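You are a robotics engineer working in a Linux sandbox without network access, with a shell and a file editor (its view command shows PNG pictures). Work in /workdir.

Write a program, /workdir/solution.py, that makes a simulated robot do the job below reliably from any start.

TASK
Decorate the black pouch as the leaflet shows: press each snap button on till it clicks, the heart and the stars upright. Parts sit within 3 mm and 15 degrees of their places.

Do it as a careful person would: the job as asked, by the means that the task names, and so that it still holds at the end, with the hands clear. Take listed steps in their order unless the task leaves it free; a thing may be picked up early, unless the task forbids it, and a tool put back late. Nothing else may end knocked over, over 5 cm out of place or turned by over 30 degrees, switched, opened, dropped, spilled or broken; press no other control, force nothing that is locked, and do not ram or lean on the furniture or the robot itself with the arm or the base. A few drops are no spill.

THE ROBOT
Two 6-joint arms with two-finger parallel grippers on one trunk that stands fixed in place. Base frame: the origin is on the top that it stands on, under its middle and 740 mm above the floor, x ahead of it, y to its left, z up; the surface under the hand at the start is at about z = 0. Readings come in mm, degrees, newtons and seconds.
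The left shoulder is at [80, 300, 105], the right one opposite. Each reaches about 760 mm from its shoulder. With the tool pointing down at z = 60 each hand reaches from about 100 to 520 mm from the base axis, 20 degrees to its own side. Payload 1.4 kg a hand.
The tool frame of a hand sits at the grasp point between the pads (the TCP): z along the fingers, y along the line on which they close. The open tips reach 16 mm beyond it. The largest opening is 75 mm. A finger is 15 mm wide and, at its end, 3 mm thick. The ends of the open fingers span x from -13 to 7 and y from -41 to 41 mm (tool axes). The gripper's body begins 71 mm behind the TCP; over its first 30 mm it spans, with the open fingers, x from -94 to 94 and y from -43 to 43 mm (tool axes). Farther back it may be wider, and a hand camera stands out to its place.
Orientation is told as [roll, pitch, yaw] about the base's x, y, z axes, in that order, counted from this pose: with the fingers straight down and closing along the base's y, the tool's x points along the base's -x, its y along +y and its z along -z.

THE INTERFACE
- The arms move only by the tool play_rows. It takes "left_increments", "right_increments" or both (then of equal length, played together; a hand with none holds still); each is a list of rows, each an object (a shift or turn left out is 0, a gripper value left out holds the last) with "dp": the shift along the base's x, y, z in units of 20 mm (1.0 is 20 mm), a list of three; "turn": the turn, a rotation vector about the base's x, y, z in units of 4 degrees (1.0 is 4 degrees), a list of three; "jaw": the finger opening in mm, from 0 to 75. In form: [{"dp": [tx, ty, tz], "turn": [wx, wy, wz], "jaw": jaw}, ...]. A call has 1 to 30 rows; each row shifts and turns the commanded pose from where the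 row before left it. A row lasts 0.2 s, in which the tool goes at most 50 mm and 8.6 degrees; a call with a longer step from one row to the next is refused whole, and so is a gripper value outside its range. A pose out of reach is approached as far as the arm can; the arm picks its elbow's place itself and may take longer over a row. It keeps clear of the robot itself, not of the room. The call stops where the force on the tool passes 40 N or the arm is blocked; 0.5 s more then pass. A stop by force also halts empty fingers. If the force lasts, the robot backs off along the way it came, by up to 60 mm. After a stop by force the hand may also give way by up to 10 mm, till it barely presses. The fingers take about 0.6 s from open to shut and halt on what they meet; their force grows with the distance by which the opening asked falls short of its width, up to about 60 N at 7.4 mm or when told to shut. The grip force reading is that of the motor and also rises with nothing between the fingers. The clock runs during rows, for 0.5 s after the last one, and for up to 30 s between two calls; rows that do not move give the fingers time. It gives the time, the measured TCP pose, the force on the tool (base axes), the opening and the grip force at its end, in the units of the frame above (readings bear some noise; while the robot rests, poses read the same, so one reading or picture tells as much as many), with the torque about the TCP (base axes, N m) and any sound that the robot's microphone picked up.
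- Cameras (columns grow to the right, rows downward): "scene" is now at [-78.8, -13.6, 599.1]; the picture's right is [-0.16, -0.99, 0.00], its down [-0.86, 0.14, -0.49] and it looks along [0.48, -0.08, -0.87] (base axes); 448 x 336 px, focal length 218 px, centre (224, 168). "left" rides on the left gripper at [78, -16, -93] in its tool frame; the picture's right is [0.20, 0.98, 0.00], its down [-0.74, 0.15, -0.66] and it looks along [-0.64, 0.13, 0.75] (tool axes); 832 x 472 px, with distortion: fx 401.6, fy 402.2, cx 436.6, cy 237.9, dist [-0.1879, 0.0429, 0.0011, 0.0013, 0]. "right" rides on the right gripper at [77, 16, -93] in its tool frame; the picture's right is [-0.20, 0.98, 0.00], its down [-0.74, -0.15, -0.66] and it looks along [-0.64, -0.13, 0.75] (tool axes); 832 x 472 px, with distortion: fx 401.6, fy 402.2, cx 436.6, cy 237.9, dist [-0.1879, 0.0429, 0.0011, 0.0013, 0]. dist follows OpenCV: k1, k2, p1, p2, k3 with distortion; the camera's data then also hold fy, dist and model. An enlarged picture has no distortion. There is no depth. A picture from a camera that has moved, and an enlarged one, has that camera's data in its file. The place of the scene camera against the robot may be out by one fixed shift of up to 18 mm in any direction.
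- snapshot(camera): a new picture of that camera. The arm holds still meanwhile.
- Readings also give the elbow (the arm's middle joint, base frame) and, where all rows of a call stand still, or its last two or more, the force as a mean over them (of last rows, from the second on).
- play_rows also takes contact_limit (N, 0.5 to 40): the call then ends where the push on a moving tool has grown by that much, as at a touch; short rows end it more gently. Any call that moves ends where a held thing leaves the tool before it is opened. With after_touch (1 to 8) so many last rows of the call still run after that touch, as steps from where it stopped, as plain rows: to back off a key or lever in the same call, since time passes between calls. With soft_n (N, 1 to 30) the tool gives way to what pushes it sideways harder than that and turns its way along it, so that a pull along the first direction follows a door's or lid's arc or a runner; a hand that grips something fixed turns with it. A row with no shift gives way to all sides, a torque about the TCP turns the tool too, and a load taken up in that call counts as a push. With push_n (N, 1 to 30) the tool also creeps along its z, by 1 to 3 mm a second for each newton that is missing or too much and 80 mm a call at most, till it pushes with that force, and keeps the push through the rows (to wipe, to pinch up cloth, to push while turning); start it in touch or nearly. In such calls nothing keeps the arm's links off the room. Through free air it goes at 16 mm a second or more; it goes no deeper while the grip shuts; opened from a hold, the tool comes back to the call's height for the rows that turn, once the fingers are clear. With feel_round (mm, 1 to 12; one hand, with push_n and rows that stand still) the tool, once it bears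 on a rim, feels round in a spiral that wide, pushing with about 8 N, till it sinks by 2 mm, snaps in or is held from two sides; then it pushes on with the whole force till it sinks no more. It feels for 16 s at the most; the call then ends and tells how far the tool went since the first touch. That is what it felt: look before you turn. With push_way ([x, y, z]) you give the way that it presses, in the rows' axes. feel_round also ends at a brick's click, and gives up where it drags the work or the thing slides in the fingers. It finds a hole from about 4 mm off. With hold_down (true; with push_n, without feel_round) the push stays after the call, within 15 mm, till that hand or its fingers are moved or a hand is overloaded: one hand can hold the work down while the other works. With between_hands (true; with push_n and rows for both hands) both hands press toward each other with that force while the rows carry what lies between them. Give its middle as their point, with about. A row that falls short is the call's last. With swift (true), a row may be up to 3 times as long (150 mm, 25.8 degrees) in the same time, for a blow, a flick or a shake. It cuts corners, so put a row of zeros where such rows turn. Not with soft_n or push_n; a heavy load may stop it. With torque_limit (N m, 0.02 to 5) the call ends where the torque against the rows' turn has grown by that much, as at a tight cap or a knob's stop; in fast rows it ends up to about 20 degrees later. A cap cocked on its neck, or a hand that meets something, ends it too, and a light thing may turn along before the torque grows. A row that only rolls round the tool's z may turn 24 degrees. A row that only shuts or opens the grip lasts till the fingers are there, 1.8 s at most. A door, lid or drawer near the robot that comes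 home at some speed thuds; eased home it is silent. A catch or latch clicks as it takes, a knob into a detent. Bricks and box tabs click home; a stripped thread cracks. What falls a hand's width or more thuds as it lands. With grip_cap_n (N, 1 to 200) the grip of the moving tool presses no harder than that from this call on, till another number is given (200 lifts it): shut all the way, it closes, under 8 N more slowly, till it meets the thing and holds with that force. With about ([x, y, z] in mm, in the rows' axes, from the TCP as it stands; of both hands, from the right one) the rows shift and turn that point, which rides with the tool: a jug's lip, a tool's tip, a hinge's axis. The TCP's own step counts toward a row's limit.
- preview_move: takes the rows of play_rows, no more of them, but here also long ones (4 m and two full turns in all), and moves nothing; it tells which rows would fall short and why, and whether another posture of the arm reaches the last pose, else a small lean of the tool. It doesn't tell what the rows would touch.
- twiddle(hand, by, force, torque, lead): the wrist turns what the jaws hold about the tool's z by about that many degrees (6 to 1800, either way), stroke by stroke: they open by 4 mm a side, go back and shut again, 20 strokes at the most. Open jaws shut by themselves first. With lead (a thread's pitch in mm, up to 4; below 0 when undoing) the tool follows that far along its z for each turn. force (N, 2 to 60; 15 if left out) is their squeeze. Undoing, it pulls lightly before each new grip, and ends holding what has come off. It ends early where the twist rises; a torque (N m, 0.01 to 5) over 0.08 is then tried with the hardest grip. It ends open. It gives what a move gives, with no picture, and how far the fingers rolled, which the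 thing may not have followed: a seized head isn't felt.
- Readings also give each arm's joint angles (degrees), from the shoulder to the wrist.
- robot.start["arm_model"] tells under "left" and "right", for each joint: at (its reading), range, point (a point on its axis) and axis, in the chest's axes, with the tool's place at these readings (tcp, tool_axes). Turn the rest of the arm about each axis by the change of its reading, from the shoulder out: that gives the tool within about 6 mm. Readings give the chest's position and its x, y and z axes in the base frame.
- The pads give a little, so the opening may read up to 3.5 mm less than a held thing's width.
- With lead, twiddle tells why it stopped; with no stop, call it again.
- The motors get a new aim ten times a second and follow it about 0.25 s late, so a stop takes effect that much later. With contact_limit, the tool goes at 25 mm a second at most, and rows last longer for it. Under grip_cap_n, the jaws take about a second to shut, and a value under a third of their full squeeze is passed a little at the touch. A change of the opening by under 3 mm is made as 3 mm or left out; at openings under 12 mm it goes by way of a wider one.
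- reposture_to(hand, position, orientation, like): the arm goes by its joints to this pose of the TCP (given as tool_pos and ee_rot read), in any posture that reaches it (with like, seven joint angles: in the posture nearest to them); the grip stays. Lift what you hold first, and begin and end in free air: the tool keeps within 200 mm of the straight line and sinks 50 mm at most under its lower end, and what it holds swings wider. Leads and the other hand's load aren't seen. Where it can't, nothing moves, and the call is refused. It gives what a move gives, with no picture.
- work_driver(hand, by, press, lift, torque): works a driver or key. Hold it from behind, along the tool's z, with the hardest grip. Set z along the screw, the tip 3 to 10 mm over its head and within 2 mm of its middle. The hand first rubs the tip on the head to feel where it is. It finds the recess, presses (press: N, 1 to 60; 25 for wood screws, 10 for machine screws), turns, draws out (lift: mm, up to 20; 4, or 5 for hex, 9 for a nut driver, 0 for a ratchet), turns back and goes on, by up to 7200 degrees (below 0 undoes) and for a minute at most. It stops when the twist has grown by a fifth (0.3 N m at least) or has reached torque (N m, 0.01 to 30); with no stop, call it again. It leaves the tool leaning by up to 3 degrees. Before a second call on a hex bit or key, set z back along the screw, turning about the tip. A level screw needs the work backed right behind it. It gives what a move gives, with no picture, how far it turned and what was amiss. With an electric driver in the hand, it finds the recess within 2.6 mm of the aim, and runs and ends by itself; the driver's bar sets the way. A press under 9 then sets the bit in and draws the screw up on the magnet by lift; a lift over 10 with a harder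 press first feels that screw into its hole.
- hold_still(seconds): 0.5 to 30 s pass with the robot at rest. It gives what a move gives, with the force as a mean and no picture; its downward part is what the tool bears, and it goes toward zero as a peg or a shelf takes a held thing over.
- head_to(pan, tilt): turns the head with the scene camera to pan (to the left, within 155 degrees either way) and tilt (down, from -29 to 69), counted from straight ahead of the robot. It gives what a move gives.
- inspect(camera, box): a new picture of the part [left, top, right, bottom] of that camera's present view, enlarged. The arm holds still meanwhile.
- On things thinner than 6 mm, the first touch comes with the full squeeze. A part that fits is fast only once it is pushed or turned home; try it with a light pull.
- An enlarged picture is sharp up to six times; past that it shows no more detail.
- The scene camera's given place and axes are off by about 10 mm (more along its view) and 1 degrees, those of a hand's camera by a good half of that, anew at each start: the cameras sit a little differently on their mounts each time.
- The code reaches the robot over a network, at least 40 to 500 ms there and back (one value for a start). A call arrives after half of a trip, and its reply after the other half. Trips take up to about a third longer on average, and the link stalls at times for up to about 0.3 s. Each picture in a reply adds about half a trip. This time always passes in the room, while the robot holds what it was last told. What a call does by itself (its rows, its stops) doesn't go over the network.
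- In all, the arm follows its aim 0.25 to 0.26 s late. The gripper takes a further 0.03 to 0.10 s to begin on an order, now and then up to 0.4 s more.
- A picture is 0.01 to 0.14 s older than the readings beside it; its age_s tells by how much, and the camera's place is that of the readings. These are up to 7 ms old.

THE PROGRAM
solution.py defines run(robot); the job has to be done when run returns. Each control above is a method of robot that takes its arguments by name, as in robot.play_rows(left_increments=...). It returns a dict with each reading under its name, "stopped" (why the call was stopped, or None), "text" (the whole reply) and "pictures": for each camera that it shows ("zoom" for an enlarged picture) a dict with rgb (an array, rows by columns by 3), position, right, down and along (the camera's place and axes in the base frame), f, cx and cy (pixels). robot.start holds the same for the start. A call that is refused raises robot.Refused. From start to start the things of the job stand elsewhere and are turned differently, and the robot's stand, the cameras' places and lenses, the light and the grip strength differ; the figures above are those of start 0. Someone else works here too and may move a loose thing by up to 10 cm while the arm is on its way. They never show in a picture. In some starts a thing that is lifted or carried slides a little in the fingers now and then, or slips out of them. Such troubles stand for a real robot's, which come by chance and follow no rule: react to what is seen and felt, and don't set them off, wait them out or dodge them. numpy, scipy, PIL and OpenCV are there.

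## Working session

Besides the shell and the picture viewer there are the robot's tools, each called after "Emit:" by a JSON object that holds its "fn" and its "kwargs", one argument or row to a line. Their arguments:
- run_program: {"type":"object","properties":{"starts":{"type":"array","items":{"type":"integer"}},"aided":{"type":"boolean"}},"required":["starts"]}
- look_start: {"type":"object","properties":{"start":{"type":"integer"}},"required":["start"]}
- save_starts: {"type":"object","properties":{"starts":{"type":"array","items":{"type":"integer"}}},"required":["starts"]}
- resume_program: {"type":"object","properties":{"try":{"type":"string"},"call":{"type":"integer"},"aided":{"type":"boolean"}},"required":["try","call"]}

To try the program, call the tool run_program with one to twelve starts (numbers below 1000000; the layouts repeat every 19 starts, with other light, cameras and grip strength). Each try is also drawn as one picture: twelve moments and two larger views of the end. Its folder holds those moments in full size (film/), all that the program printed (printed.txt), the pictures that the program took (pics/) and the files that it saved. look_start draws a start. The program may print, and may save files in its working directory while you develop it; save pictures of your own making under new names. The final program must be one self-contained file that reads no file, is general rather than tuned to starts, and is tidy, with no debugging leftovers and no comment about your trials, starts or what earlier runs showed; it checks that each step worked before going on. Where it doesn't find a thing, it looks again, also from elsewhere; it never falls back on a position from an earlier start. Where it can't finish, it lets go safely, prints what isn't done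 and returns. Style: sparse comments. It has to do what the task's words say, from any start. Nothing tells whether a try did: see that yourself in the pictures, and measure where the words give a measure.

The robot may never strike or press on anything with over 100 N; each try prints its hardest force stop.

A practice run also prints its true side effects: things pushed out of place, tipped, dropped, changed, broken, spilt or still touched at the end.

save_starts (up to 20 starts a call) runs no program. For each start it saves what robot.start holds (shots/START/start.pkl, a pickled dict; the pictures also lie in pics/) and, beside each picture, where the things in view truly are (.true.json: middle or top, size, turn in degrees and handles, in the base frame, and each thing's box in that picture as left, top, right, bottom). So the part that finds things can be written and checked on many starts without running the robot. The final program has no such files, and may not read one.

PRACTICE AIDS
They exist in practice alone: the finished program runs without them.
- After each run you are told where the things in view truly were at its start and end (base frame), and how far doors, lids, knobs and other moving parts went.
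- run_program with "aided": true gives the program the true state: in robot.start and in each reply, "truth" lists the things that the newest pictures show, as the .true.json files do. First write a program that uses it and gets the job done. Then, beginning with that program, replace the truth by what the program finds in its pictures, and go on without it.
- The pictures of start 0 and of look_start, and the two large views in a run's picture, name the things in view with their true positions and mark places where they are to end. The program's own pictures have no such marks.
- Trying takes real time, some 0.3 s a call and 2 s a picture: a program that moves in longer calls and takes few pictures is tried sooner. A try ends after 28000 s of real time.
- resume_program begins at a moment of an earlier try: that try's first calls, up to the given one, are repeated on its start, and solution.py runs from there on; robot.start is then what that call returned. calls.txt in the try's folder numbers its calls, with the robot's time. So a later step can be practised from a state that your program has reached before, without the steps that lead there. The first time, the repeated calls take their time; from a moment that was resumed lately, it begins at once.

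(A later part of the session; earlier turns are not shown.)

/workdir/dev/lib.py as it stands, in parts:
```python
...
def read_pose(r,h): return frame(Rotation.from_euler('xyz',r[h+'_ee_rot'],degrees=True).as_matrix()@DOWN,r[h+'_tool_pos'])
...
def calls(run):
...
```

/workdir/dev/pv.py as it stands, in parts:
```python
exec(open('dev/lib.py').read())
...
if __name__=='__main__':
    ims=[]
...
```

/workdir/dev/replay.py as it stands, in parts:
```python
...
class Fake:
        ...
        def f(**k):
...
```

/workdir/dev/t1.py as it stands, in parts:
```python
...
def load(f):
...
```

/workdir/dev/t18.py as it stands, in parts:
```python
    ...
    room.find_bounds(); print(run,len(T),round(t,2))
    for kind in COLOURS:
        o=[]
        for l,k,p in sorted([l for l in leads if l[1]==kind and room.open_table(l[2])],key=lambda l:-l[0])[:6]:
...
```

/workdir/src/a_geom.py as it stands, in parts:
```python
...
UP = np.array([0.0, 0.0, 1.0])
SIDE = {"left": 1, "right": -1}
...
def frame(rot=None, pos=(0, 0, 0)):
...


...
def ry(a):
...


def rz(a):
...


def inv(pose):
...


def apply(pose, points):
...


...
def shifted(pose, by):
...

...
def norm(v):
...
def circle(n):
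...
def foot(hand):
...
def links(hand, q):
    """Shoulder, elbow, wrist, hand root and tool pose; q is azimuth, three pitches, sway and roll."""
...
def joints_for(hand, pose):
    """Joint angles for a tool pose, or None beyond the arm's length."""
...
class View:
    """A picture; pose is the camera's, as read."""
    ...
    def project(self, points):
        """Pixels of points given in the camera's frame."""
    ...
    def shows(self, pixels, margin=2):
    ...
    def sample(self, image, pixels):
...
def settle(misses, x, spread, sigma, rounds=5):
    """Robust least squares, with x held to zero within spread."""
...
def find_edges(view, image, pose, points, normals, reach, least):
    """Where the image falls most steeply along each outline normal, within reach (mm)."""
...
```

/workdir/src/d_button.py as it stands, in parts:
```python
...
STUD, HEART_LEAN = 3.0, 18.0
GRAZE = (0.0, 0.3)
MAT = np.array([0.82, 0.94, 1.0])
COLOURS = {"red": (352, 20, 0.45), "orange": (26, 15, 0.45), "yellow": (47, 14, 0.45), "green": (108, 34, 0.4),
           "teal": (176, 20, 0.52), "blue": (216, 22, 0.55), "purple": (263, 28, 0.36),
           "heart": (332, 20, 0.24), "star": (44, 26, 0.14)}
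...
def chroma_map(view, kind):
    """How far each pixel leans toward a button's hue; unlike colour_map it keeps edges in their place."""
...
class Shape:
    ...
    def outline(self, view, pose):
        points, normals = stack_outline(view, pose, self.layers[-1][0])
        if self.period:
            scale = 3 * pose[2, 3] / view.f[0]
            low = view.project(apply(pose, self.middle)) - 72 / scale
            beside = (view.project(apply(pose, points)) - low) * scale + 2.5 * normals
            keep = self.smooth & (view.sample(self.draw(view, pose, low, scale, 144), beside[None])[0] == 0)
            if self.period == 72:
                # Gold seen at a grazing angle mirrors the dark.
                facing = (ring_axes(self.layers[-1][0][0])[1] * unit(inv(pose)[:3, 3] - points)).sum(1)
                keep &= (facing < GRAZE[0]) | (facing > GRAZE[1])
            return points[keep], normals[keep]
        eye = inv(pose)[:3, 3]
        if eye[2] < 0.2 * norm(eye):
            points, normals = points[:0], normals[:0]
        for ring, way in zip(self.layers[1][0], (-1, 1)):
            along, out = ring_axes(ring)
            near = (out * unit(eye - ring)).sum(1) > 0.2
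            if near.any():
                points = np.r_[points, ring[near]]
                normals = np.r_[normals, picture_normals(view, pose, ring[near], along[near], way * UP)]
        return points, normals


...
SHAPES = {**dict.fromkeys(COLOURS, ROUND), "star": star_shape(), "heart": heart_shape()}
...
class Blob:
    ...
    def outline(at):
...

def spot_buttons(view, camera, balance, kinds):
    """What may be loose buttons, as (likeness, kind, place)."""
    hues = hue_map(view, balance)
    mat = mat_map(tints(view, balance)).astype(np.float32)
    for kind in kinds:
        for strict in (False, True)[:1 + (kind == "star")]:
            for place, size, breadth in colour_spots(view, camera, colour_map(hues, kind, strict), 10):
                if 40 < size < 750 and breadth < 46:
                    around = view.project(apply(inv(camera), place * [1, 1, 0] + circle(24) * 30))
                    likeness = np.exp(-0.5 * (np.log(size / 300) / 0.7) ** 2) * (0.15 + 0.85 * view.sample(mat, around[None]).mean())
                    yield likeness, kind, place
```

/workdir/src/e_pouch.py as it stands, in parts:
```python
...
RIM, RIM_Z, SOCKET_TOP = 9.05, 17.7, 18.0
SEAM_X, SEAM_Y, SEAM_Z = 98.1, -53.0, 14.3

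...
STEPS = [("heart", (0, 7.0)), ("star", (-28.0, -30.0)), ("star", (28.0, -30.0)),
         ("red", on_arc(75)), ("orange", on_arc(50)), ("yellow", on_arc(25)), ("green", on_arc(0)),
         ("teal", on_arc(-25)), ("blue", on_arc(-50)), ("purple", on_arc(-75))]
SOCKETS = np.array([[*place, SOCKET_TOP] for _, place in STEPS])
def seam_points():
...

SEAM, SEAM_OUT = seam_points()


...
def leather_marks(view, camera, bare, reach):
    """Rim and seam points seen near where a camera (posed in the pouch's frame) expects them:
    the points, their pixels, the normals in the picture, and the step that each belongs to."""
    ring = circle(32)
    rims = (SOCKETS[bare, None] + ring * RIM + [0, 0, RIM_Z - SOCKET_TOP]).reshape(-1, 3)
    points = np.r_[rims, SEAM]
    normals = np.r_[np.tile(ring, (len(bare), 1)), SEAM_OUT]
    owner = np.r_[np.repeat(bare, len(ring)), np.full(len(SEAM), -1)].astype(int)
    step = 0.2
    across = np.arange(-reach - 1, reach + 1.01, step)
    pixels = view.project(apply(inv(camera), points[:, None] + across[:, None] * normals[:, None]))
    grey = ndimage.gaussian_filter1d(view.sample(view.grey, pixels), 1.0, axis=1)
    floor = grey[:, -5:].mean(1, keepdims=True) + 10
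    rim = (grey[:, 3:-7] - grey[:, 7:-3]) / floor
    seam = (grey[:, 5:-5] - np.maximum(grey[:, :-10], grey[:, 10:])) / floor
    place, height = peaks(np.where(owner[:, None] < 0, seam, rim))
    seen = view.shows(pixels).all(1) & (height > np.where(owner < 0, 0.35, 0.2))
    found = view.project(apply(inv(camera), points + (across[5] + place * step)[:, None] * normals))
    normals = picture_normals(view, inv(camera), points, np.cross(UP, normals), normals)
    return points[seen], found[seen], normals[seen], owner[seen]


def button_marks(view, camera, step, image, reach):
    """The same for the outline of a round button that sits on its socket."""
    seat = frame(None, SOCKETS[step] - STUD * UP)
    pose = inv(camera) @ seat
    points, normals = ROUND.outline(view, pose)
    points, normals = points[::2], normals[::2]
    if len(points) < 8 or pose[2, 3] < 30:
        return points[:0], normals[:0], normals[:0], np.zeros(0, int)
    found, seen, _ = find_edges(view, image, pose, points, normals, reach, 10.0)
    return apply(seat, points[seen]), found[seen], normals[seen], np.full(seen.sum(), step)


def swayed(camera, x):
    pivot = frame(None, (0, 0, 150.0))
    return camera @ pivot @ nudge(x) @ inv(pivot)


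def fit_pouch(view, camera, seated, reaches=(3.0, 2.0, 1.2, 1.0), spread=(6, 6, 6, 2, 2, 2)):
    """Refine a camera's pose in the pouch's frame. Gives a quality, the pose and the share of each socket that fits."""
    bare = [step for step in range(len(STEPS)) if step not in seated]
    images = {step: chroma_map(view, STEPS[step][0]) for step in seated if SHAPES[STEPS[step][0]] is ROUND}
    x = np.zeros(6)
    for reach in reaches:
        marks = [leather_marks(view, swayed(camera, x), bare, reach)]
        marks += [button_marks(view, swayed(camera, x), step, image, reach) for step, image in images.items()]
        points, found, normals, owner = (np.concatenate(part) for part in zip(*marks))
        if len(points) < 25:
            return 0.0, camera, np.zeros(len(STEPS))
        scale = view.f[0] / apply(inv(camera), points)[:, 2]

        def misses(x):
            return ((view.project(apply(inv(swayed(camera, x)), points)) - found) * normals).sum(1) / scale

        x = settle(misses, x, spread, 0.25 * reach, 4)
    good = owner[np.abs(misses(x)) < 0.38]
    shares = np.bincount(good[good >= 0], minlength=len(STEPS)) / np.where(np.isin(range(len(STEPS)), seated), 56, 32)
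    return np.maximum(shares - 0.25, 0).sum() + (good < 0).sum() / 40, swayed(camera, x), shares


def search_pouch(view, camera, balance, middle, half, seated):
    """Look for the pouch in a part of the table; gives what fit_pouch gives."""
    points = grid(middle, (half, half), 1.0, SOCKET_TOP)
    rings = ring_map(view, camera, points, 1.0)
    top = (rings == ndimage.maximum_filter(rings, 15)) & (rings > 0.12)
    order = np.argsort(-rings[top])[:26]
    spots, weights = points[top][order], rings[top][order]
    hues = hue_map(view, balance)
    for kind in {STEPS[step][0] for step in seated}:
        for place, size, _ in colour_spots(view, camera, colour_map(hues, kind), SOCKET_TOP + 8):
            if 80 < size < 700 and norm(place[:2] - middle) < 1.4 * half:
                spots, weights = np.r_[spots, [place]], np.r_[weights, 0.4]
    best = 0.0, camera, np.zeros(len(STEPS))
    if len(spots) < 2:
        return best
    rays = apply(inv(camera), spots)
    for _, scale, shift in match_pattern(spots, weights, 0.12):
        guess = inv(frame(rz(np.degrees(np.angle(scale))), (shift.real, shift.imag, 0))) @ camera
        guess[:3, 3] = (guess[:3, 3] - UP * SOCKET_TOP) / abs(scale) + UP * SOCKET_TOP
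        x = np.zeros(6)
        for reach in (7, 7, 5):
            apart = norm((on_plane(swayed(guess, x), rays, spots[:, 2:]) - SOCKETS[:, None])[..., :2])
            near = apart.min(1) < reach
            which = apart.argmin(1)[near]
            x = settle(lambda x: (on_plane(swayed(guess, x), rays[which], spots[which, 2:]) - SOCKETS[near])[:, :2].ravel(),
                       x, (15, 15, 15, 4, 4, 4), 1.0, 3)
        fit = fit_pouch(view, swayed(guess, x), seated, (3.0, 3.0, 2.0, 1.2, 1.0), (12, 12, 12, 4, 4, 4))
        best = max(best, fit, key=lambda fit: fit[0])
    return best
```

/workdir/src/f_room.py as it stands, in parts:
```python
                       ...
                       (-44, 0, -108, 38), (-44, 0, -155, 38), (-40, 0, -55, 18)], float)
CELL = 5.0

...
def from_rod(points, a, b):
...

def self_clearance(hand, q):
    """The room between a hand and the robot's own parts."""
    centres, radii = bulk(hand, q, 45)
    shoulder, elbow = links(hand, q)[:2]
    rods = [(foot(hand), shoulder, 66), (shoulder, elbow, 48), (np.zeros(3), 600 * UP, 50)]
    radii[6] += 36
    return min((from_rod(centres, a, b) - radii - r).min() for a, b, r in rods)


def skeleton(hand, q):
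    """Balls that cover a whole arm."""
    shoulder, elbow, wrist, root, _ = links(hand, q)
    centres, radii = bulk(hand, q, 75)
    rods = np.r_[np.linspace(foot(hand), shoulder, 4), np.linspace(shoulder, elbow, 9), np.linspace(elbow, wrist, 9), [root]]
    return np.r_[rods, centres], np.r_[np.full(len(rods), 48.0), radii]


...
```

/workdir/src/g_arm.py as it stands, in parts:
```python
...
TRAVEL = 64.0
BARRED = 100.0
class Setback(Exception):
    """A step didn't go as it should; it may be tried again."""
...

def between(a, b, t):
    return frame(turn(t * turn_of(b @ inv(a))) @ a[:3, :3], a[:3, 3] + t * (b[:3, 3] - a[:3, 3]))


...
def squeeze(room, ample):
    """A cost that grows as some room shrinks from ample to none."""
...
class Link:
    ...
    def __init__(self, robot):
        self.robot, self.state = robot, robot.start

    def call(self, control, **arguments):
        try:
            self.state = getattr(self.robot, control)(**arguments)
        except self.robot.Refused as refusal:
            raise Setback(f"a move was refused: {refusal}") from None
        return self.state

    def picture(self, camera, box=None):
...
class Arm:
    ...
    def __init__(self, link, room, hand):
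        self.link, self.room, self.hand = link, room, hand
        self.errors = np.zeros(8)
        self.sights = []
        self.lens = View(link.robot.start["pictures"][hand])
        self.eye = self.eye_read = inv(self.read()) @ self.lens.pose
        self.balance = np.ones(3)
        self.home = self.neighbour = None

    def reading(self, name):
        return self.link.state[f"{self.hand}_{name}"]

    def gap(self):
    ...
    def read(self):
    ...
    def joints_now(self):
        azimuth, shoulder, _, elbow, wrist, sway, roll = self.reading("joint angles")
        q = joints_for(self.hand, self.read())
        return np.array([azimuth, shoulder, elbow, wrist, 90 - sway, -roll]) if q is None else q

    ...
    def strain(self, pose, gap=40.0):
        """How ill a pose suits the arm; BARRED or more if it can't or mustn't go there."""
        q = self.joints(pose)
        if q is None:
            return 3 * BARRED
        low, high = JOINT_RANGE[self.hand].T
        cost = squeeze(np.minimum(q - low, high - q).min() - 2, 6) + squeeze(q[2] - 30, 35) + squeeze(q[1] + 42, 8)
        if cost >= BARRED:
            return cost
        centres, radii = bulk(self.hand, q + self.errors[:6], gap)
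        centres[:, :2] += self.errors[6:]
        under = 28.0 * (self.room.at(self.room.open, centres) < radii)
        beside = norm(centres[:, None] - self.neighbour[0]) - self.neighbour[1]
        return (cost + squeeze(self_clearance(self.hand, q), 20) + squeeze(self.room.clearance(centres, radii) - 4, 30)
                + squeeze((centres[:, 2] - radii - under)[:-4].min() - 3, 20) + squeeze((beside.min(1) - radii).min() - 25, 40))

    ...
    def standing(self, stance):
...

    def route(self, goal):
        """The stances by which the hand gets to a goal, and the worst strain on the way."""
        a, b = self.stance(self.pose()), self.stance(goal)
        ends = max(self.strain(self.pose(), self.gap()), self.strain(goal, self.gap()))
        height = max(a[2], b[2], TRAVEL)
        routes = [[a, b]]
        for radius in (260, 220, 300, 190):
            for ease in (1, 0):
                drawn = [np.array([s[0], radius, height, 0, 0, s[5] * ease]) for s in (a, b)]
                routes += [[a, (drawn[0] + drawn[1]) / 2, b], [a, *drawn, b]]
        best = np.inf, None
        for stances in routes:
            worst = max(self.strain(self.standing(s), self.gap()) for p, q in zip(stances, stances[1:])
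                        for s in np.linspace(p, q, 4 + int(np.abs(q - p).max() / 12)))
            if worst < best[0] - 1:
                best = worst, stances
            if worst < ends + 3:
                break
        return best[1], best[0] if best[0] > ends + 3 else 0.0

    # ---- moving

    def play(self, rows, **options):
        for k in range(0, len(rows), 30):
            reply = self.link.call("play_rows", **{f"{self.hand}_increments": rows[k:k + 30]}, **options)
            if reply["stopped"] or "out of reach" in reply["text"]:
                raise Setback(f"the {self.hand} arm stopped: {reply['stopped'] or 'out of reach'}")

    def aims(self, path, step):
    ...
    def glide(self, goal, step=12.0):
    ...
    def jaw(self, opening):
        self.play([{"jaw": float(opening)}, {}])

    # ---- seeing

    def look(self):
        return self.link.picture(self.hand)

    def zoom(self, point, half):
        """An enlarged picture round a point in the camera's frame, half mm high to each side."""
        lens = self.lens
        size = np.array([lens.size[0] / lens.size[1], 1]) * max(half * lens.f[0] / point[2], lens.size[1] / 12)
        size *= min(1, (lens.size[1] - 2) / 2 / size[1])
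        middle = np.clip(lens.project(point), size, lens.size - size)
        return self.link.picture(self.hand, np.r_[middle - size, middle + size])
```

```bash
cd /workdir
python - <<'EOF'
s=open('src/f_room.py').read()
old=s[s.index("def self_clearance"):s.index("def skeleton")]
new='''def self_clearance(hand, q):
    """The room between a hand and the robot's own parts, as far as the arm insists on it."""
    shoulder, elbow, wrist, root, tool = links(hand, q)
    motor = root + rz(q[0]) @ ry(q[1:4].sum() - 180) @ [80, 0, -7]
    centres = np.r_[apply(tool, GUARD_BALLS[:, :3] * [1, SIDE[hand], 1]), [motor], np.linspace(wrist, elbow, 6)[:4]]
    radii = np.r_[GUARD_BALLS[:, 3], 27, 56, 39, 39, 39]
    plate = foot(hand) + [(0, -71, 42), (0, 71, 42)]
    gaps = [from_rod(centres, *np.array(ends)) - radii - r for ends, r in ((plate, 41), *POLE)]
    return min(np.min(gaps), (from_rod(centres, shoulder, elbow) - radii - 45)[:-4].min())


'''
s=s.replace(old,new)
s=s.replace("CELL = 5.0",'''GUARD_BALLS = np.array([(85, -19, -119, 17), (-36, 0, -155, 37), (-71, 45, -65, 25), (-71, -45, -65, 25),
                        (-8, 48, -60, 23), (-8, -48, -60, 23), (0, 39, -2, 12), (0, -39, -2, 12)], float)
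POLE = [([(8, 0, 81), (-121, 0, 371)], 23), ([(0, 0, 29), (-6, 0, 35)], 52)]
CELL = 5.0''')
open('src/f_room.py','w').write(s)

s=open('src/e_pouch.py').read()
old=s[s.index("def button_marks"):s.index("def swayed")]
new='''def seated_pose(step, spin):
    return frame(rz(spin), SOCKETS[step] - STUD * UP)


def button_marks(view, camera, step, spin, image, reach):
    """The same for the outline of a button that sits on its socket."""
    seat = seated_pose(step, spin)
    pose = inv(camera) @ seat
    if pose[2, 3] > 30 and view.shows(view.project(pose[:3, 3]), -40):
        points, normals = SHAPES[STEPS[step][0]].outline(view, pose)
        if len(points) > 12:
            some = np.linspace(0, len(points) - 1, MARKS).astype(int)
            found, seen, _ = find_edges(view, image, pose, points[some], normals[some], reach, 10.0)
            return apply(seat, points[some][seen]), found[seen], normals[some][seen], np.full(seen.sum(), step)
    return np.zeros((0, 3)), np.zeros((0, 2)), np.zeros((0, 2)), np.zeros(0, int)


'''
s=s.replace(old,new)
s=s.replace("SEAM_X, SEAM_Y, SEAM_Z = 98.1, -53.0, 14.3","SEAM_X, SEAM_Y, SEAM_Z = 98.0, -53.0, 14.4\nMARKS = 32")
s=s.replace("    ring = circle(32)\n","    ring = circle(MARKS)\n")
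s=s.replace("np.full(len(SEAM), -1)].astype(int)","SEAM_SIDE].astype(int)")
s=s.replace("SEAM, SEAM_OUT = seam_points()","SEAM, SEAM_OUT = seam_points()\nSEAM_SIDE = SEAM_OUT[:, 0] - 2")
old=s[s.index("def fit_pouch"):s.index("def search_pouch")]
new='''def fit_pouch(view, camera, seated, reaches=(3.0, 2.0, 1.2, 1.0), spread=(6, 6, 6, 2, 2, 2)):
    """Refine a camera's pose in the pouch's frame; seated holds the turn of each button that is on.
    Gives a quality, the pose and the share of each socket or button that fits."""
    bare = [step for step in range(len(STEPS)) if step not in seated]
    images = {step: chroma_map(view, STEPS[step][0]) for step in seated}
    x = np.zeros(6)
    for reach in reaches:
        marks = [leather_marks(view, swayed(camera, x), bare, reach)]
        marks += [button_marks(view, swayed(camera, x), step, seated[step], images[step], reach) for step in seated]
        points, found, normals, owner = (np.concatenate(part) for part in zip(*marks))
        if len(points) < 25:
            return 0.0, camera, np.zeros(len(STEPS))
        scale = view.f[0] / apply(inv(camera), points)[:, 2]

        def misses(x):
            return ((view.project(apply(inv(swayed(camera, x)), points)) - found) * normals).sum(1) / scale

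        x = settle(misses, x, spread, 0.25 * reach, 4)
    shares = np.bincount(3 + owner[np.abs(misses(x)) < 0.38], minlength=3 + len(STEPS)) / MARKS
    seams, shares = shares[:3], shares[3:]
    return np.clip(shares - 0.3, 0, 0.5).sum() * 2 + np.minimum(seams, 0.7).sum(), swayed(camera, x), shares


'''
s=s.replace(old,new)
open('src/e_pouch.py','w').write(s)
EOF
python - <<'EOF'
import os; os.chdir('/workdir')
exec(open('dev/lib.py').read())
hit,free=pickle.load(open('dev/self.pkl','rb'))
print(np.percentile([self_clearance(h,q) for h,g,q,p,t in hit],[0,1,5,25,50,75,95,99]))
EOF
cat > dev/t29.py <<'EOF'
exec(open('dev/pv.py').read().split("if __name__")[0])
rng=np.random.default_rng(0); V=[]
for run in sys.argv[1:]:
    bal={}
    for n,name,k,r,pic in calls(run):
        if name=='note:measure': bal[k['h']]=k['balance']
        if name=='note:pouch' and len(k['seated'])>=2: V.append((run,n,k,pic,bal.get(k['h'],np.ones(3))))
good=[];bad=[];ims=[]
for run,n,k,pic,bal in V[::2]:
    v=View(pic); seated=k['seated'] if isinstance(k['seated'],dict) else dict.fromkeys(k['seated'],0.)
    a=fit_pouch(v,k['pose'],seated,(4,4,3,2,1.2,1),(12,12,12,4,4,4))
    t=time.time(); b=search_pouch(v,k['cam'],bal,(k['cam']@inv(k['pose']))[:2,3],210,seated); t=time.time()-t
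    best=max(a,b,key=lambda f:f[0]); S=SOCKETS[len(seated)%10]
    def err(p): return norm(apply(inv(p),S)-apply(inv(best[1]),S))
    res=[]
    for i in range(4):
        c=fit_pouch(v,swayed(best[1],rng.normal(0,[4,4,4,1,1,1])),seated); (good if err(c[1])<1 else bad).append(c[0]); res.append('%.1f%s'%(c[0],'' if err(c[1])<1 else '!'))
    print(run[-2:],n,len(seated),'%.1f search %.1f e%.1f %.1fs'%(a[0],b[0],err(b[1]),t),*res)
print(np.sort(good)[:10],np.sort(bad)[-10:],len(good),len(bad))
EOF
python dev/t29.py runs/019_start{0,9,11}
```

```text
[-18.95 -10.18  -5.83  -2.26  -0.03   2.49   6.21  10.43]
t0 165 2 6.9 search 6.9 e0.0 0.2s 6.9 0.9! 0.7! 6.9
t0 193 2 7.2 search 7.2 e0.0 0.2s 7.2 7.2 7.2 0.7!
t0 238 3 9.8 search 9.8 e0.0 0.2s 0.6! 0.1! 2.7 0.3!
t0 288 5 9.2 search 9.1 e0.0 0.2s 9.4 0.7! 9.3 1.9!
t0 292 5 8.7 search 8.8 e0.0 0.2s 8.7 8.9 0.0! 8.9
t0 331 5 7.9 search 7.9 e0.0 0.2s 4.0 1.2! 7.8 0.0!
t0 390 7 0.7 search 5.7 e0.0 0.3s 5.6 5.7 5.7 0.2!
t0 396 7 6.2 search 6.1 e0.0 0.3s 0.7! 6.0 4.8! 4.9!
t0 419 7 5.8 search 5.7 e0.0 0.3s 5.8 5.7 5.8 0.7!
t0 441 7 5.9 search 5.9 e0.0 0.3s 3.9 5.8 5.6 0.7!
t0 458 7 6.9 search 6.9 e0.0 0.3s 6.9 0.7! 6.0 0.7!
t0 466 7 7.2 search 7.1 e0.0 0.3s 7.1 0.0! 4.5! 6.5
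t9 147 2 9.0 search 9.0 e0.0 0.2s 3.8 3.6! 0.7! 9.0
t9 187 3 8.7 search 8.8 e0.0 0.2s 0.7! 3.8 8.8 1.4!
t9 239 4 11.5 search 11.5 e0.0 0.2s 4.6 2.4! 11.4 0.7!
t9 285 5 8.8 search 8.6 e0.0 0.2s 0.7! 8.6 2.8! 3.7!
t9 335 6 8.3 search 8.3 e0.0 0.2s 8.2 8.3 0.5! 1.5!
t9 384 7 8.4 search 8.4 e0.0 0.3s 8.4 8.4 0.7! 8.4
t9 459 9 10.9 search 10.9 e0.0 0.3s 9.4 10.9 1.4! 10.9
11 245 2 8.4 search 8.4 e0.0 0.2s 0.7! 1.4! 0.9! 1.8!
11 286 3 6.4 search 6.4 e0.0 0.2s 0.8! 6.5 1.5! 5.4
11 344 3 6.9 search 6.9 e0.0 0.2s 6.9 6.8 0.0! 7.0
11 391 4 6.6 search 6.6 e0.0 0.2s 0.3! 0.7! 6.6 6.6
11 433 5 7.4 search 7.4 e0.0 0.2s 7.3 2.7! 7.4 7.4
11 462 5 6.8 search 6.8 e0.0 0.3s 6.8 6.8 6.8 6.8
[2.67 3.77 3.78 3.86 4.03 4.62 5.44 5.59 5.61 5.65] [1.76 1.91 2.41 2.7  2.79 3.61 3.74 4.55 4.8  4.91] 56 44
```

```bash
cd /workdir && cp -r src dev/src_old_ctx4a && python - <<'EOF'
s=open('src/g_arm.py').read()
def rep(a,b):
    global s
    assert s.count(a)==1,(s.count(a),a)
    s=s.replace(a,b)
rep('''        self.robot, self.state = robot, robot.start
''','''        self.robot, self.state = robot, robot.start
        self.snaps = 0
''')
rep('''            raise Setback(f"a move was refused: {refusal}") from None
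''','''            raise Setback(f"a move was refused: {refusal}") from None
        self.snaps += "snap" in str(self.state.get("heard"))
''')
rep('''        self.home = self.neighbour = None
''','''        self.home = self.neighbour = None
        self.margin = 5.0
        self.held = self.width = None
''')
rep("np.array([azimuth, shoulder, elbow, wrist, 90 - sway, -roll])","np.array([-azimuth, shoulder, elbow, wrist, 90 - sway, roll])")
rep("squeeze(self_clearance(self.hand, q), 20)","squeeze(self_clearance(self.hand, q) - self.margin, 20)")
old=s[s.index("    def route(self, goal):"):s.index("    # ---- moving")]
rep(old,'''    def route(self, goal):
        """The stances by which the hand gets to a goal, and the worst strain on the way beyond that of its ends."""
        ends = max(self.strain(self.pose(), self.gap()), self.strain(goal, self.gap()))
        best = np.inf, None
        for count, stances in enumerate(detours(self.stance(self.pose()), self.stance(goal))):
            worst = 0.0
            for stance in stances_along(stances):
                worst = max(worst, self.strain(self.standing(stance), self.gap()))
                if worst >= best[0] - 1:
                    break
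            else:
                best = worst, stances
            if best[0] < ends + 3 or (count > 15 and best[0] < BARRED / 4):
                break
        return best[1], best[0] if best[0] > ends + 3 else 0.0

''')
rep('''def between(a, b, t):''','''def detours(a, b):
    """Ways from one stance to another, the plainest first."""
    yield [a, b]
    height = max(a[2], b[2], TRAVEL)
    for radius in (260, 220, 300, 190):
        for ease in (1, 0):
            drawn = [np.array([s[0], radius, height, 0, 0, s[5] * ease]) for s in (a, b)]
            yield [a, (drawn[0] + drawn[1]) / 2, b]
            yield [a, *drawn, b]
    chance = np.random.default_rng(0)
    for _ in range(200):
        aside = chance.normal(0, [22, 50, 15, 8, 4, 20])
        aside[2] = abs(aside[2])
        yield [a, a + aside, b + aside, b]
        yield [a, (a + b) / 2 + aside, b]


def stances_along(stances):
    for a, b in zip(stances, stances[1:]):
        yield from np.linspace(a, b, 4 + int((np.abs(b - a) / [3, 15, 15, 6, 6, 10]).max()))


def between(a, b, t):''')
rep('''            if reply["stopped"] or "out of reach" in reply["text"]:
                raise Setback(f"the {self.hand} arm stopped: {reply['stopped'] or 'out of reach'}")
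''','''            if reply["stopped"]:
                raise Setback(f"the {self.hand} arm stopped: {reply['stopped']}")
            if "out of reach" in reply["text"]:
                self.margin = min(self.margin + 4, 17)
                raise Setback(f"the {self.hand} arm fell short of a pose")
''')
rep('''        self.play([{"jaw": float(opening)}, {}])
''','''        self.play([{"jaw": float(opening)}, {}])

    def push(self, force, rows):
        self.play([{}] * rows, push_n=force, push_way=[0, 0, -1])

    def back_off(self):
        """Go straight back from what lies between the fingers."""
        goal = self.pose() @ frame(None, (0, 0, -20))
        self.glide(min(goal, shifted(self.pose(), 20 * UP), key=lambda pose: self.strain(pose, self.gap()) >= BARRED))

    def let_go(self):
        self.jaw(max(self.width, self.gap()) + 7)
        self.held = self.width = None
        self.back_off()
''')
open('src/g_arm.py','w').write(s)

s=open('src/d_button.py').read()
rep('''    """What may be loose buttons, as (likeness, kind, place)."""''','''    """What may be buttons, as kind, place, likeness in size and the share of mat around it."""''')
rep('''                    likeness = np.exp(-0.5 * (np.log(size / 300) / 0.7) ** 2) * (0.15 + 0.85 * view.sample(mat, around[None]).mean())
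                    yield likeness, kind, place
''','''                    yield kind, place, np.exp(-0.5 * (np.log(size / 300) / 0.7) ** 2), view.sample(mat, around[None]).mean()
''')
rep("def spot_buttons(view, camera, balance, kinds):","def spot_buttons(view, camera, balance):")
rep("    for kind in kinds:\n","    for kind in COLOURS:\n")
rep("keep &= (facing < GRAZE[0]) | (facing > GRAZE[1])","keep &= (facing < 0) | (facing > 0.3)")
rep("\nGRAZE = (0.0, 0.3)","")
open('src/d_button.py','w').write(s)
EOF
python - <<'EOF'
import os; os.chdir('/workdir')
exec(open('dev/lib.py').read())
c=0
for n,name,k,r,pic in calls('runs/019_start9'):
    if name=='play_rows' and n%60==0:
        for h in SIDE: print(r[h+'_joint angles'],joints_for(h,read_pose(r,h)))
EOF
```

```text
[-129.8, -8.7, 0.0, 112.9, 78.0, 87.1, -2.2] [129.8   -8.77 113.    77.98  -2.92  -2.1 ]
[52.2, 47.2, 0.0, 57.1, 76.7, 95.1, 53.8] [ 52.26  47.2   57.13  76.66  -5.07 -53.82]
[-129.9, -8.7, 0.0, 112.9, 78.1, 87.1, -2.1] [129.85  -8.72 112.95  78.07  -2.92  -2.05]
[54.8, 38.8, 0.0, 74.3, 66.4, 86.8, 93.0] [ 54.76  38.68  74.49  66.26   3.17 -92.98]
[32.6, 16.9, 0.0, 106.3, 58.3, 85.6, -4.6] [-32.59  16.94 106.32  58.21  -4.5   -4.62]
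[-129.8, -9.1, 0.0, 112.2, 77.9, 87.6, 0.7] [-129.82   -9.09  112.19   77.87    2.41   -0.68]
[36.9, 35.7, 0.0, 72.7, 74.2, 84.4, -2.6] [-36.83  35.72  72.72  74.22  -5.59  -2.58]
[-130.0, -9.2, 0.0, 112.2, 78.0, 87.7, 0.7] [-130.01   -9.22  112.22   77.97    2.31   -0.69]
[-129.8, -10.2, 0.0, 113.4, 78.5, 87.7, -2.4] [129.82 -10.19 113.42  78.47  -2.23  -2.42]
[50.5, 39.9, 0.0, 64.5, 76.2, 91.9, -1.6] [50.48 39.95 64.47 76.24 -1.92  1.52]
[48.8, 36.4, 0.0, 75.8, 69.1, 85.7, 27.8] [-48.79  36.45  75.76  69.13  -4.32  27.73]
[-129.6, -9.5, 0.0, 112.4, 77.8, 88.2, 0.9] [-129.65   -9.52  112.43   77.76    1.81   -0.95]
```

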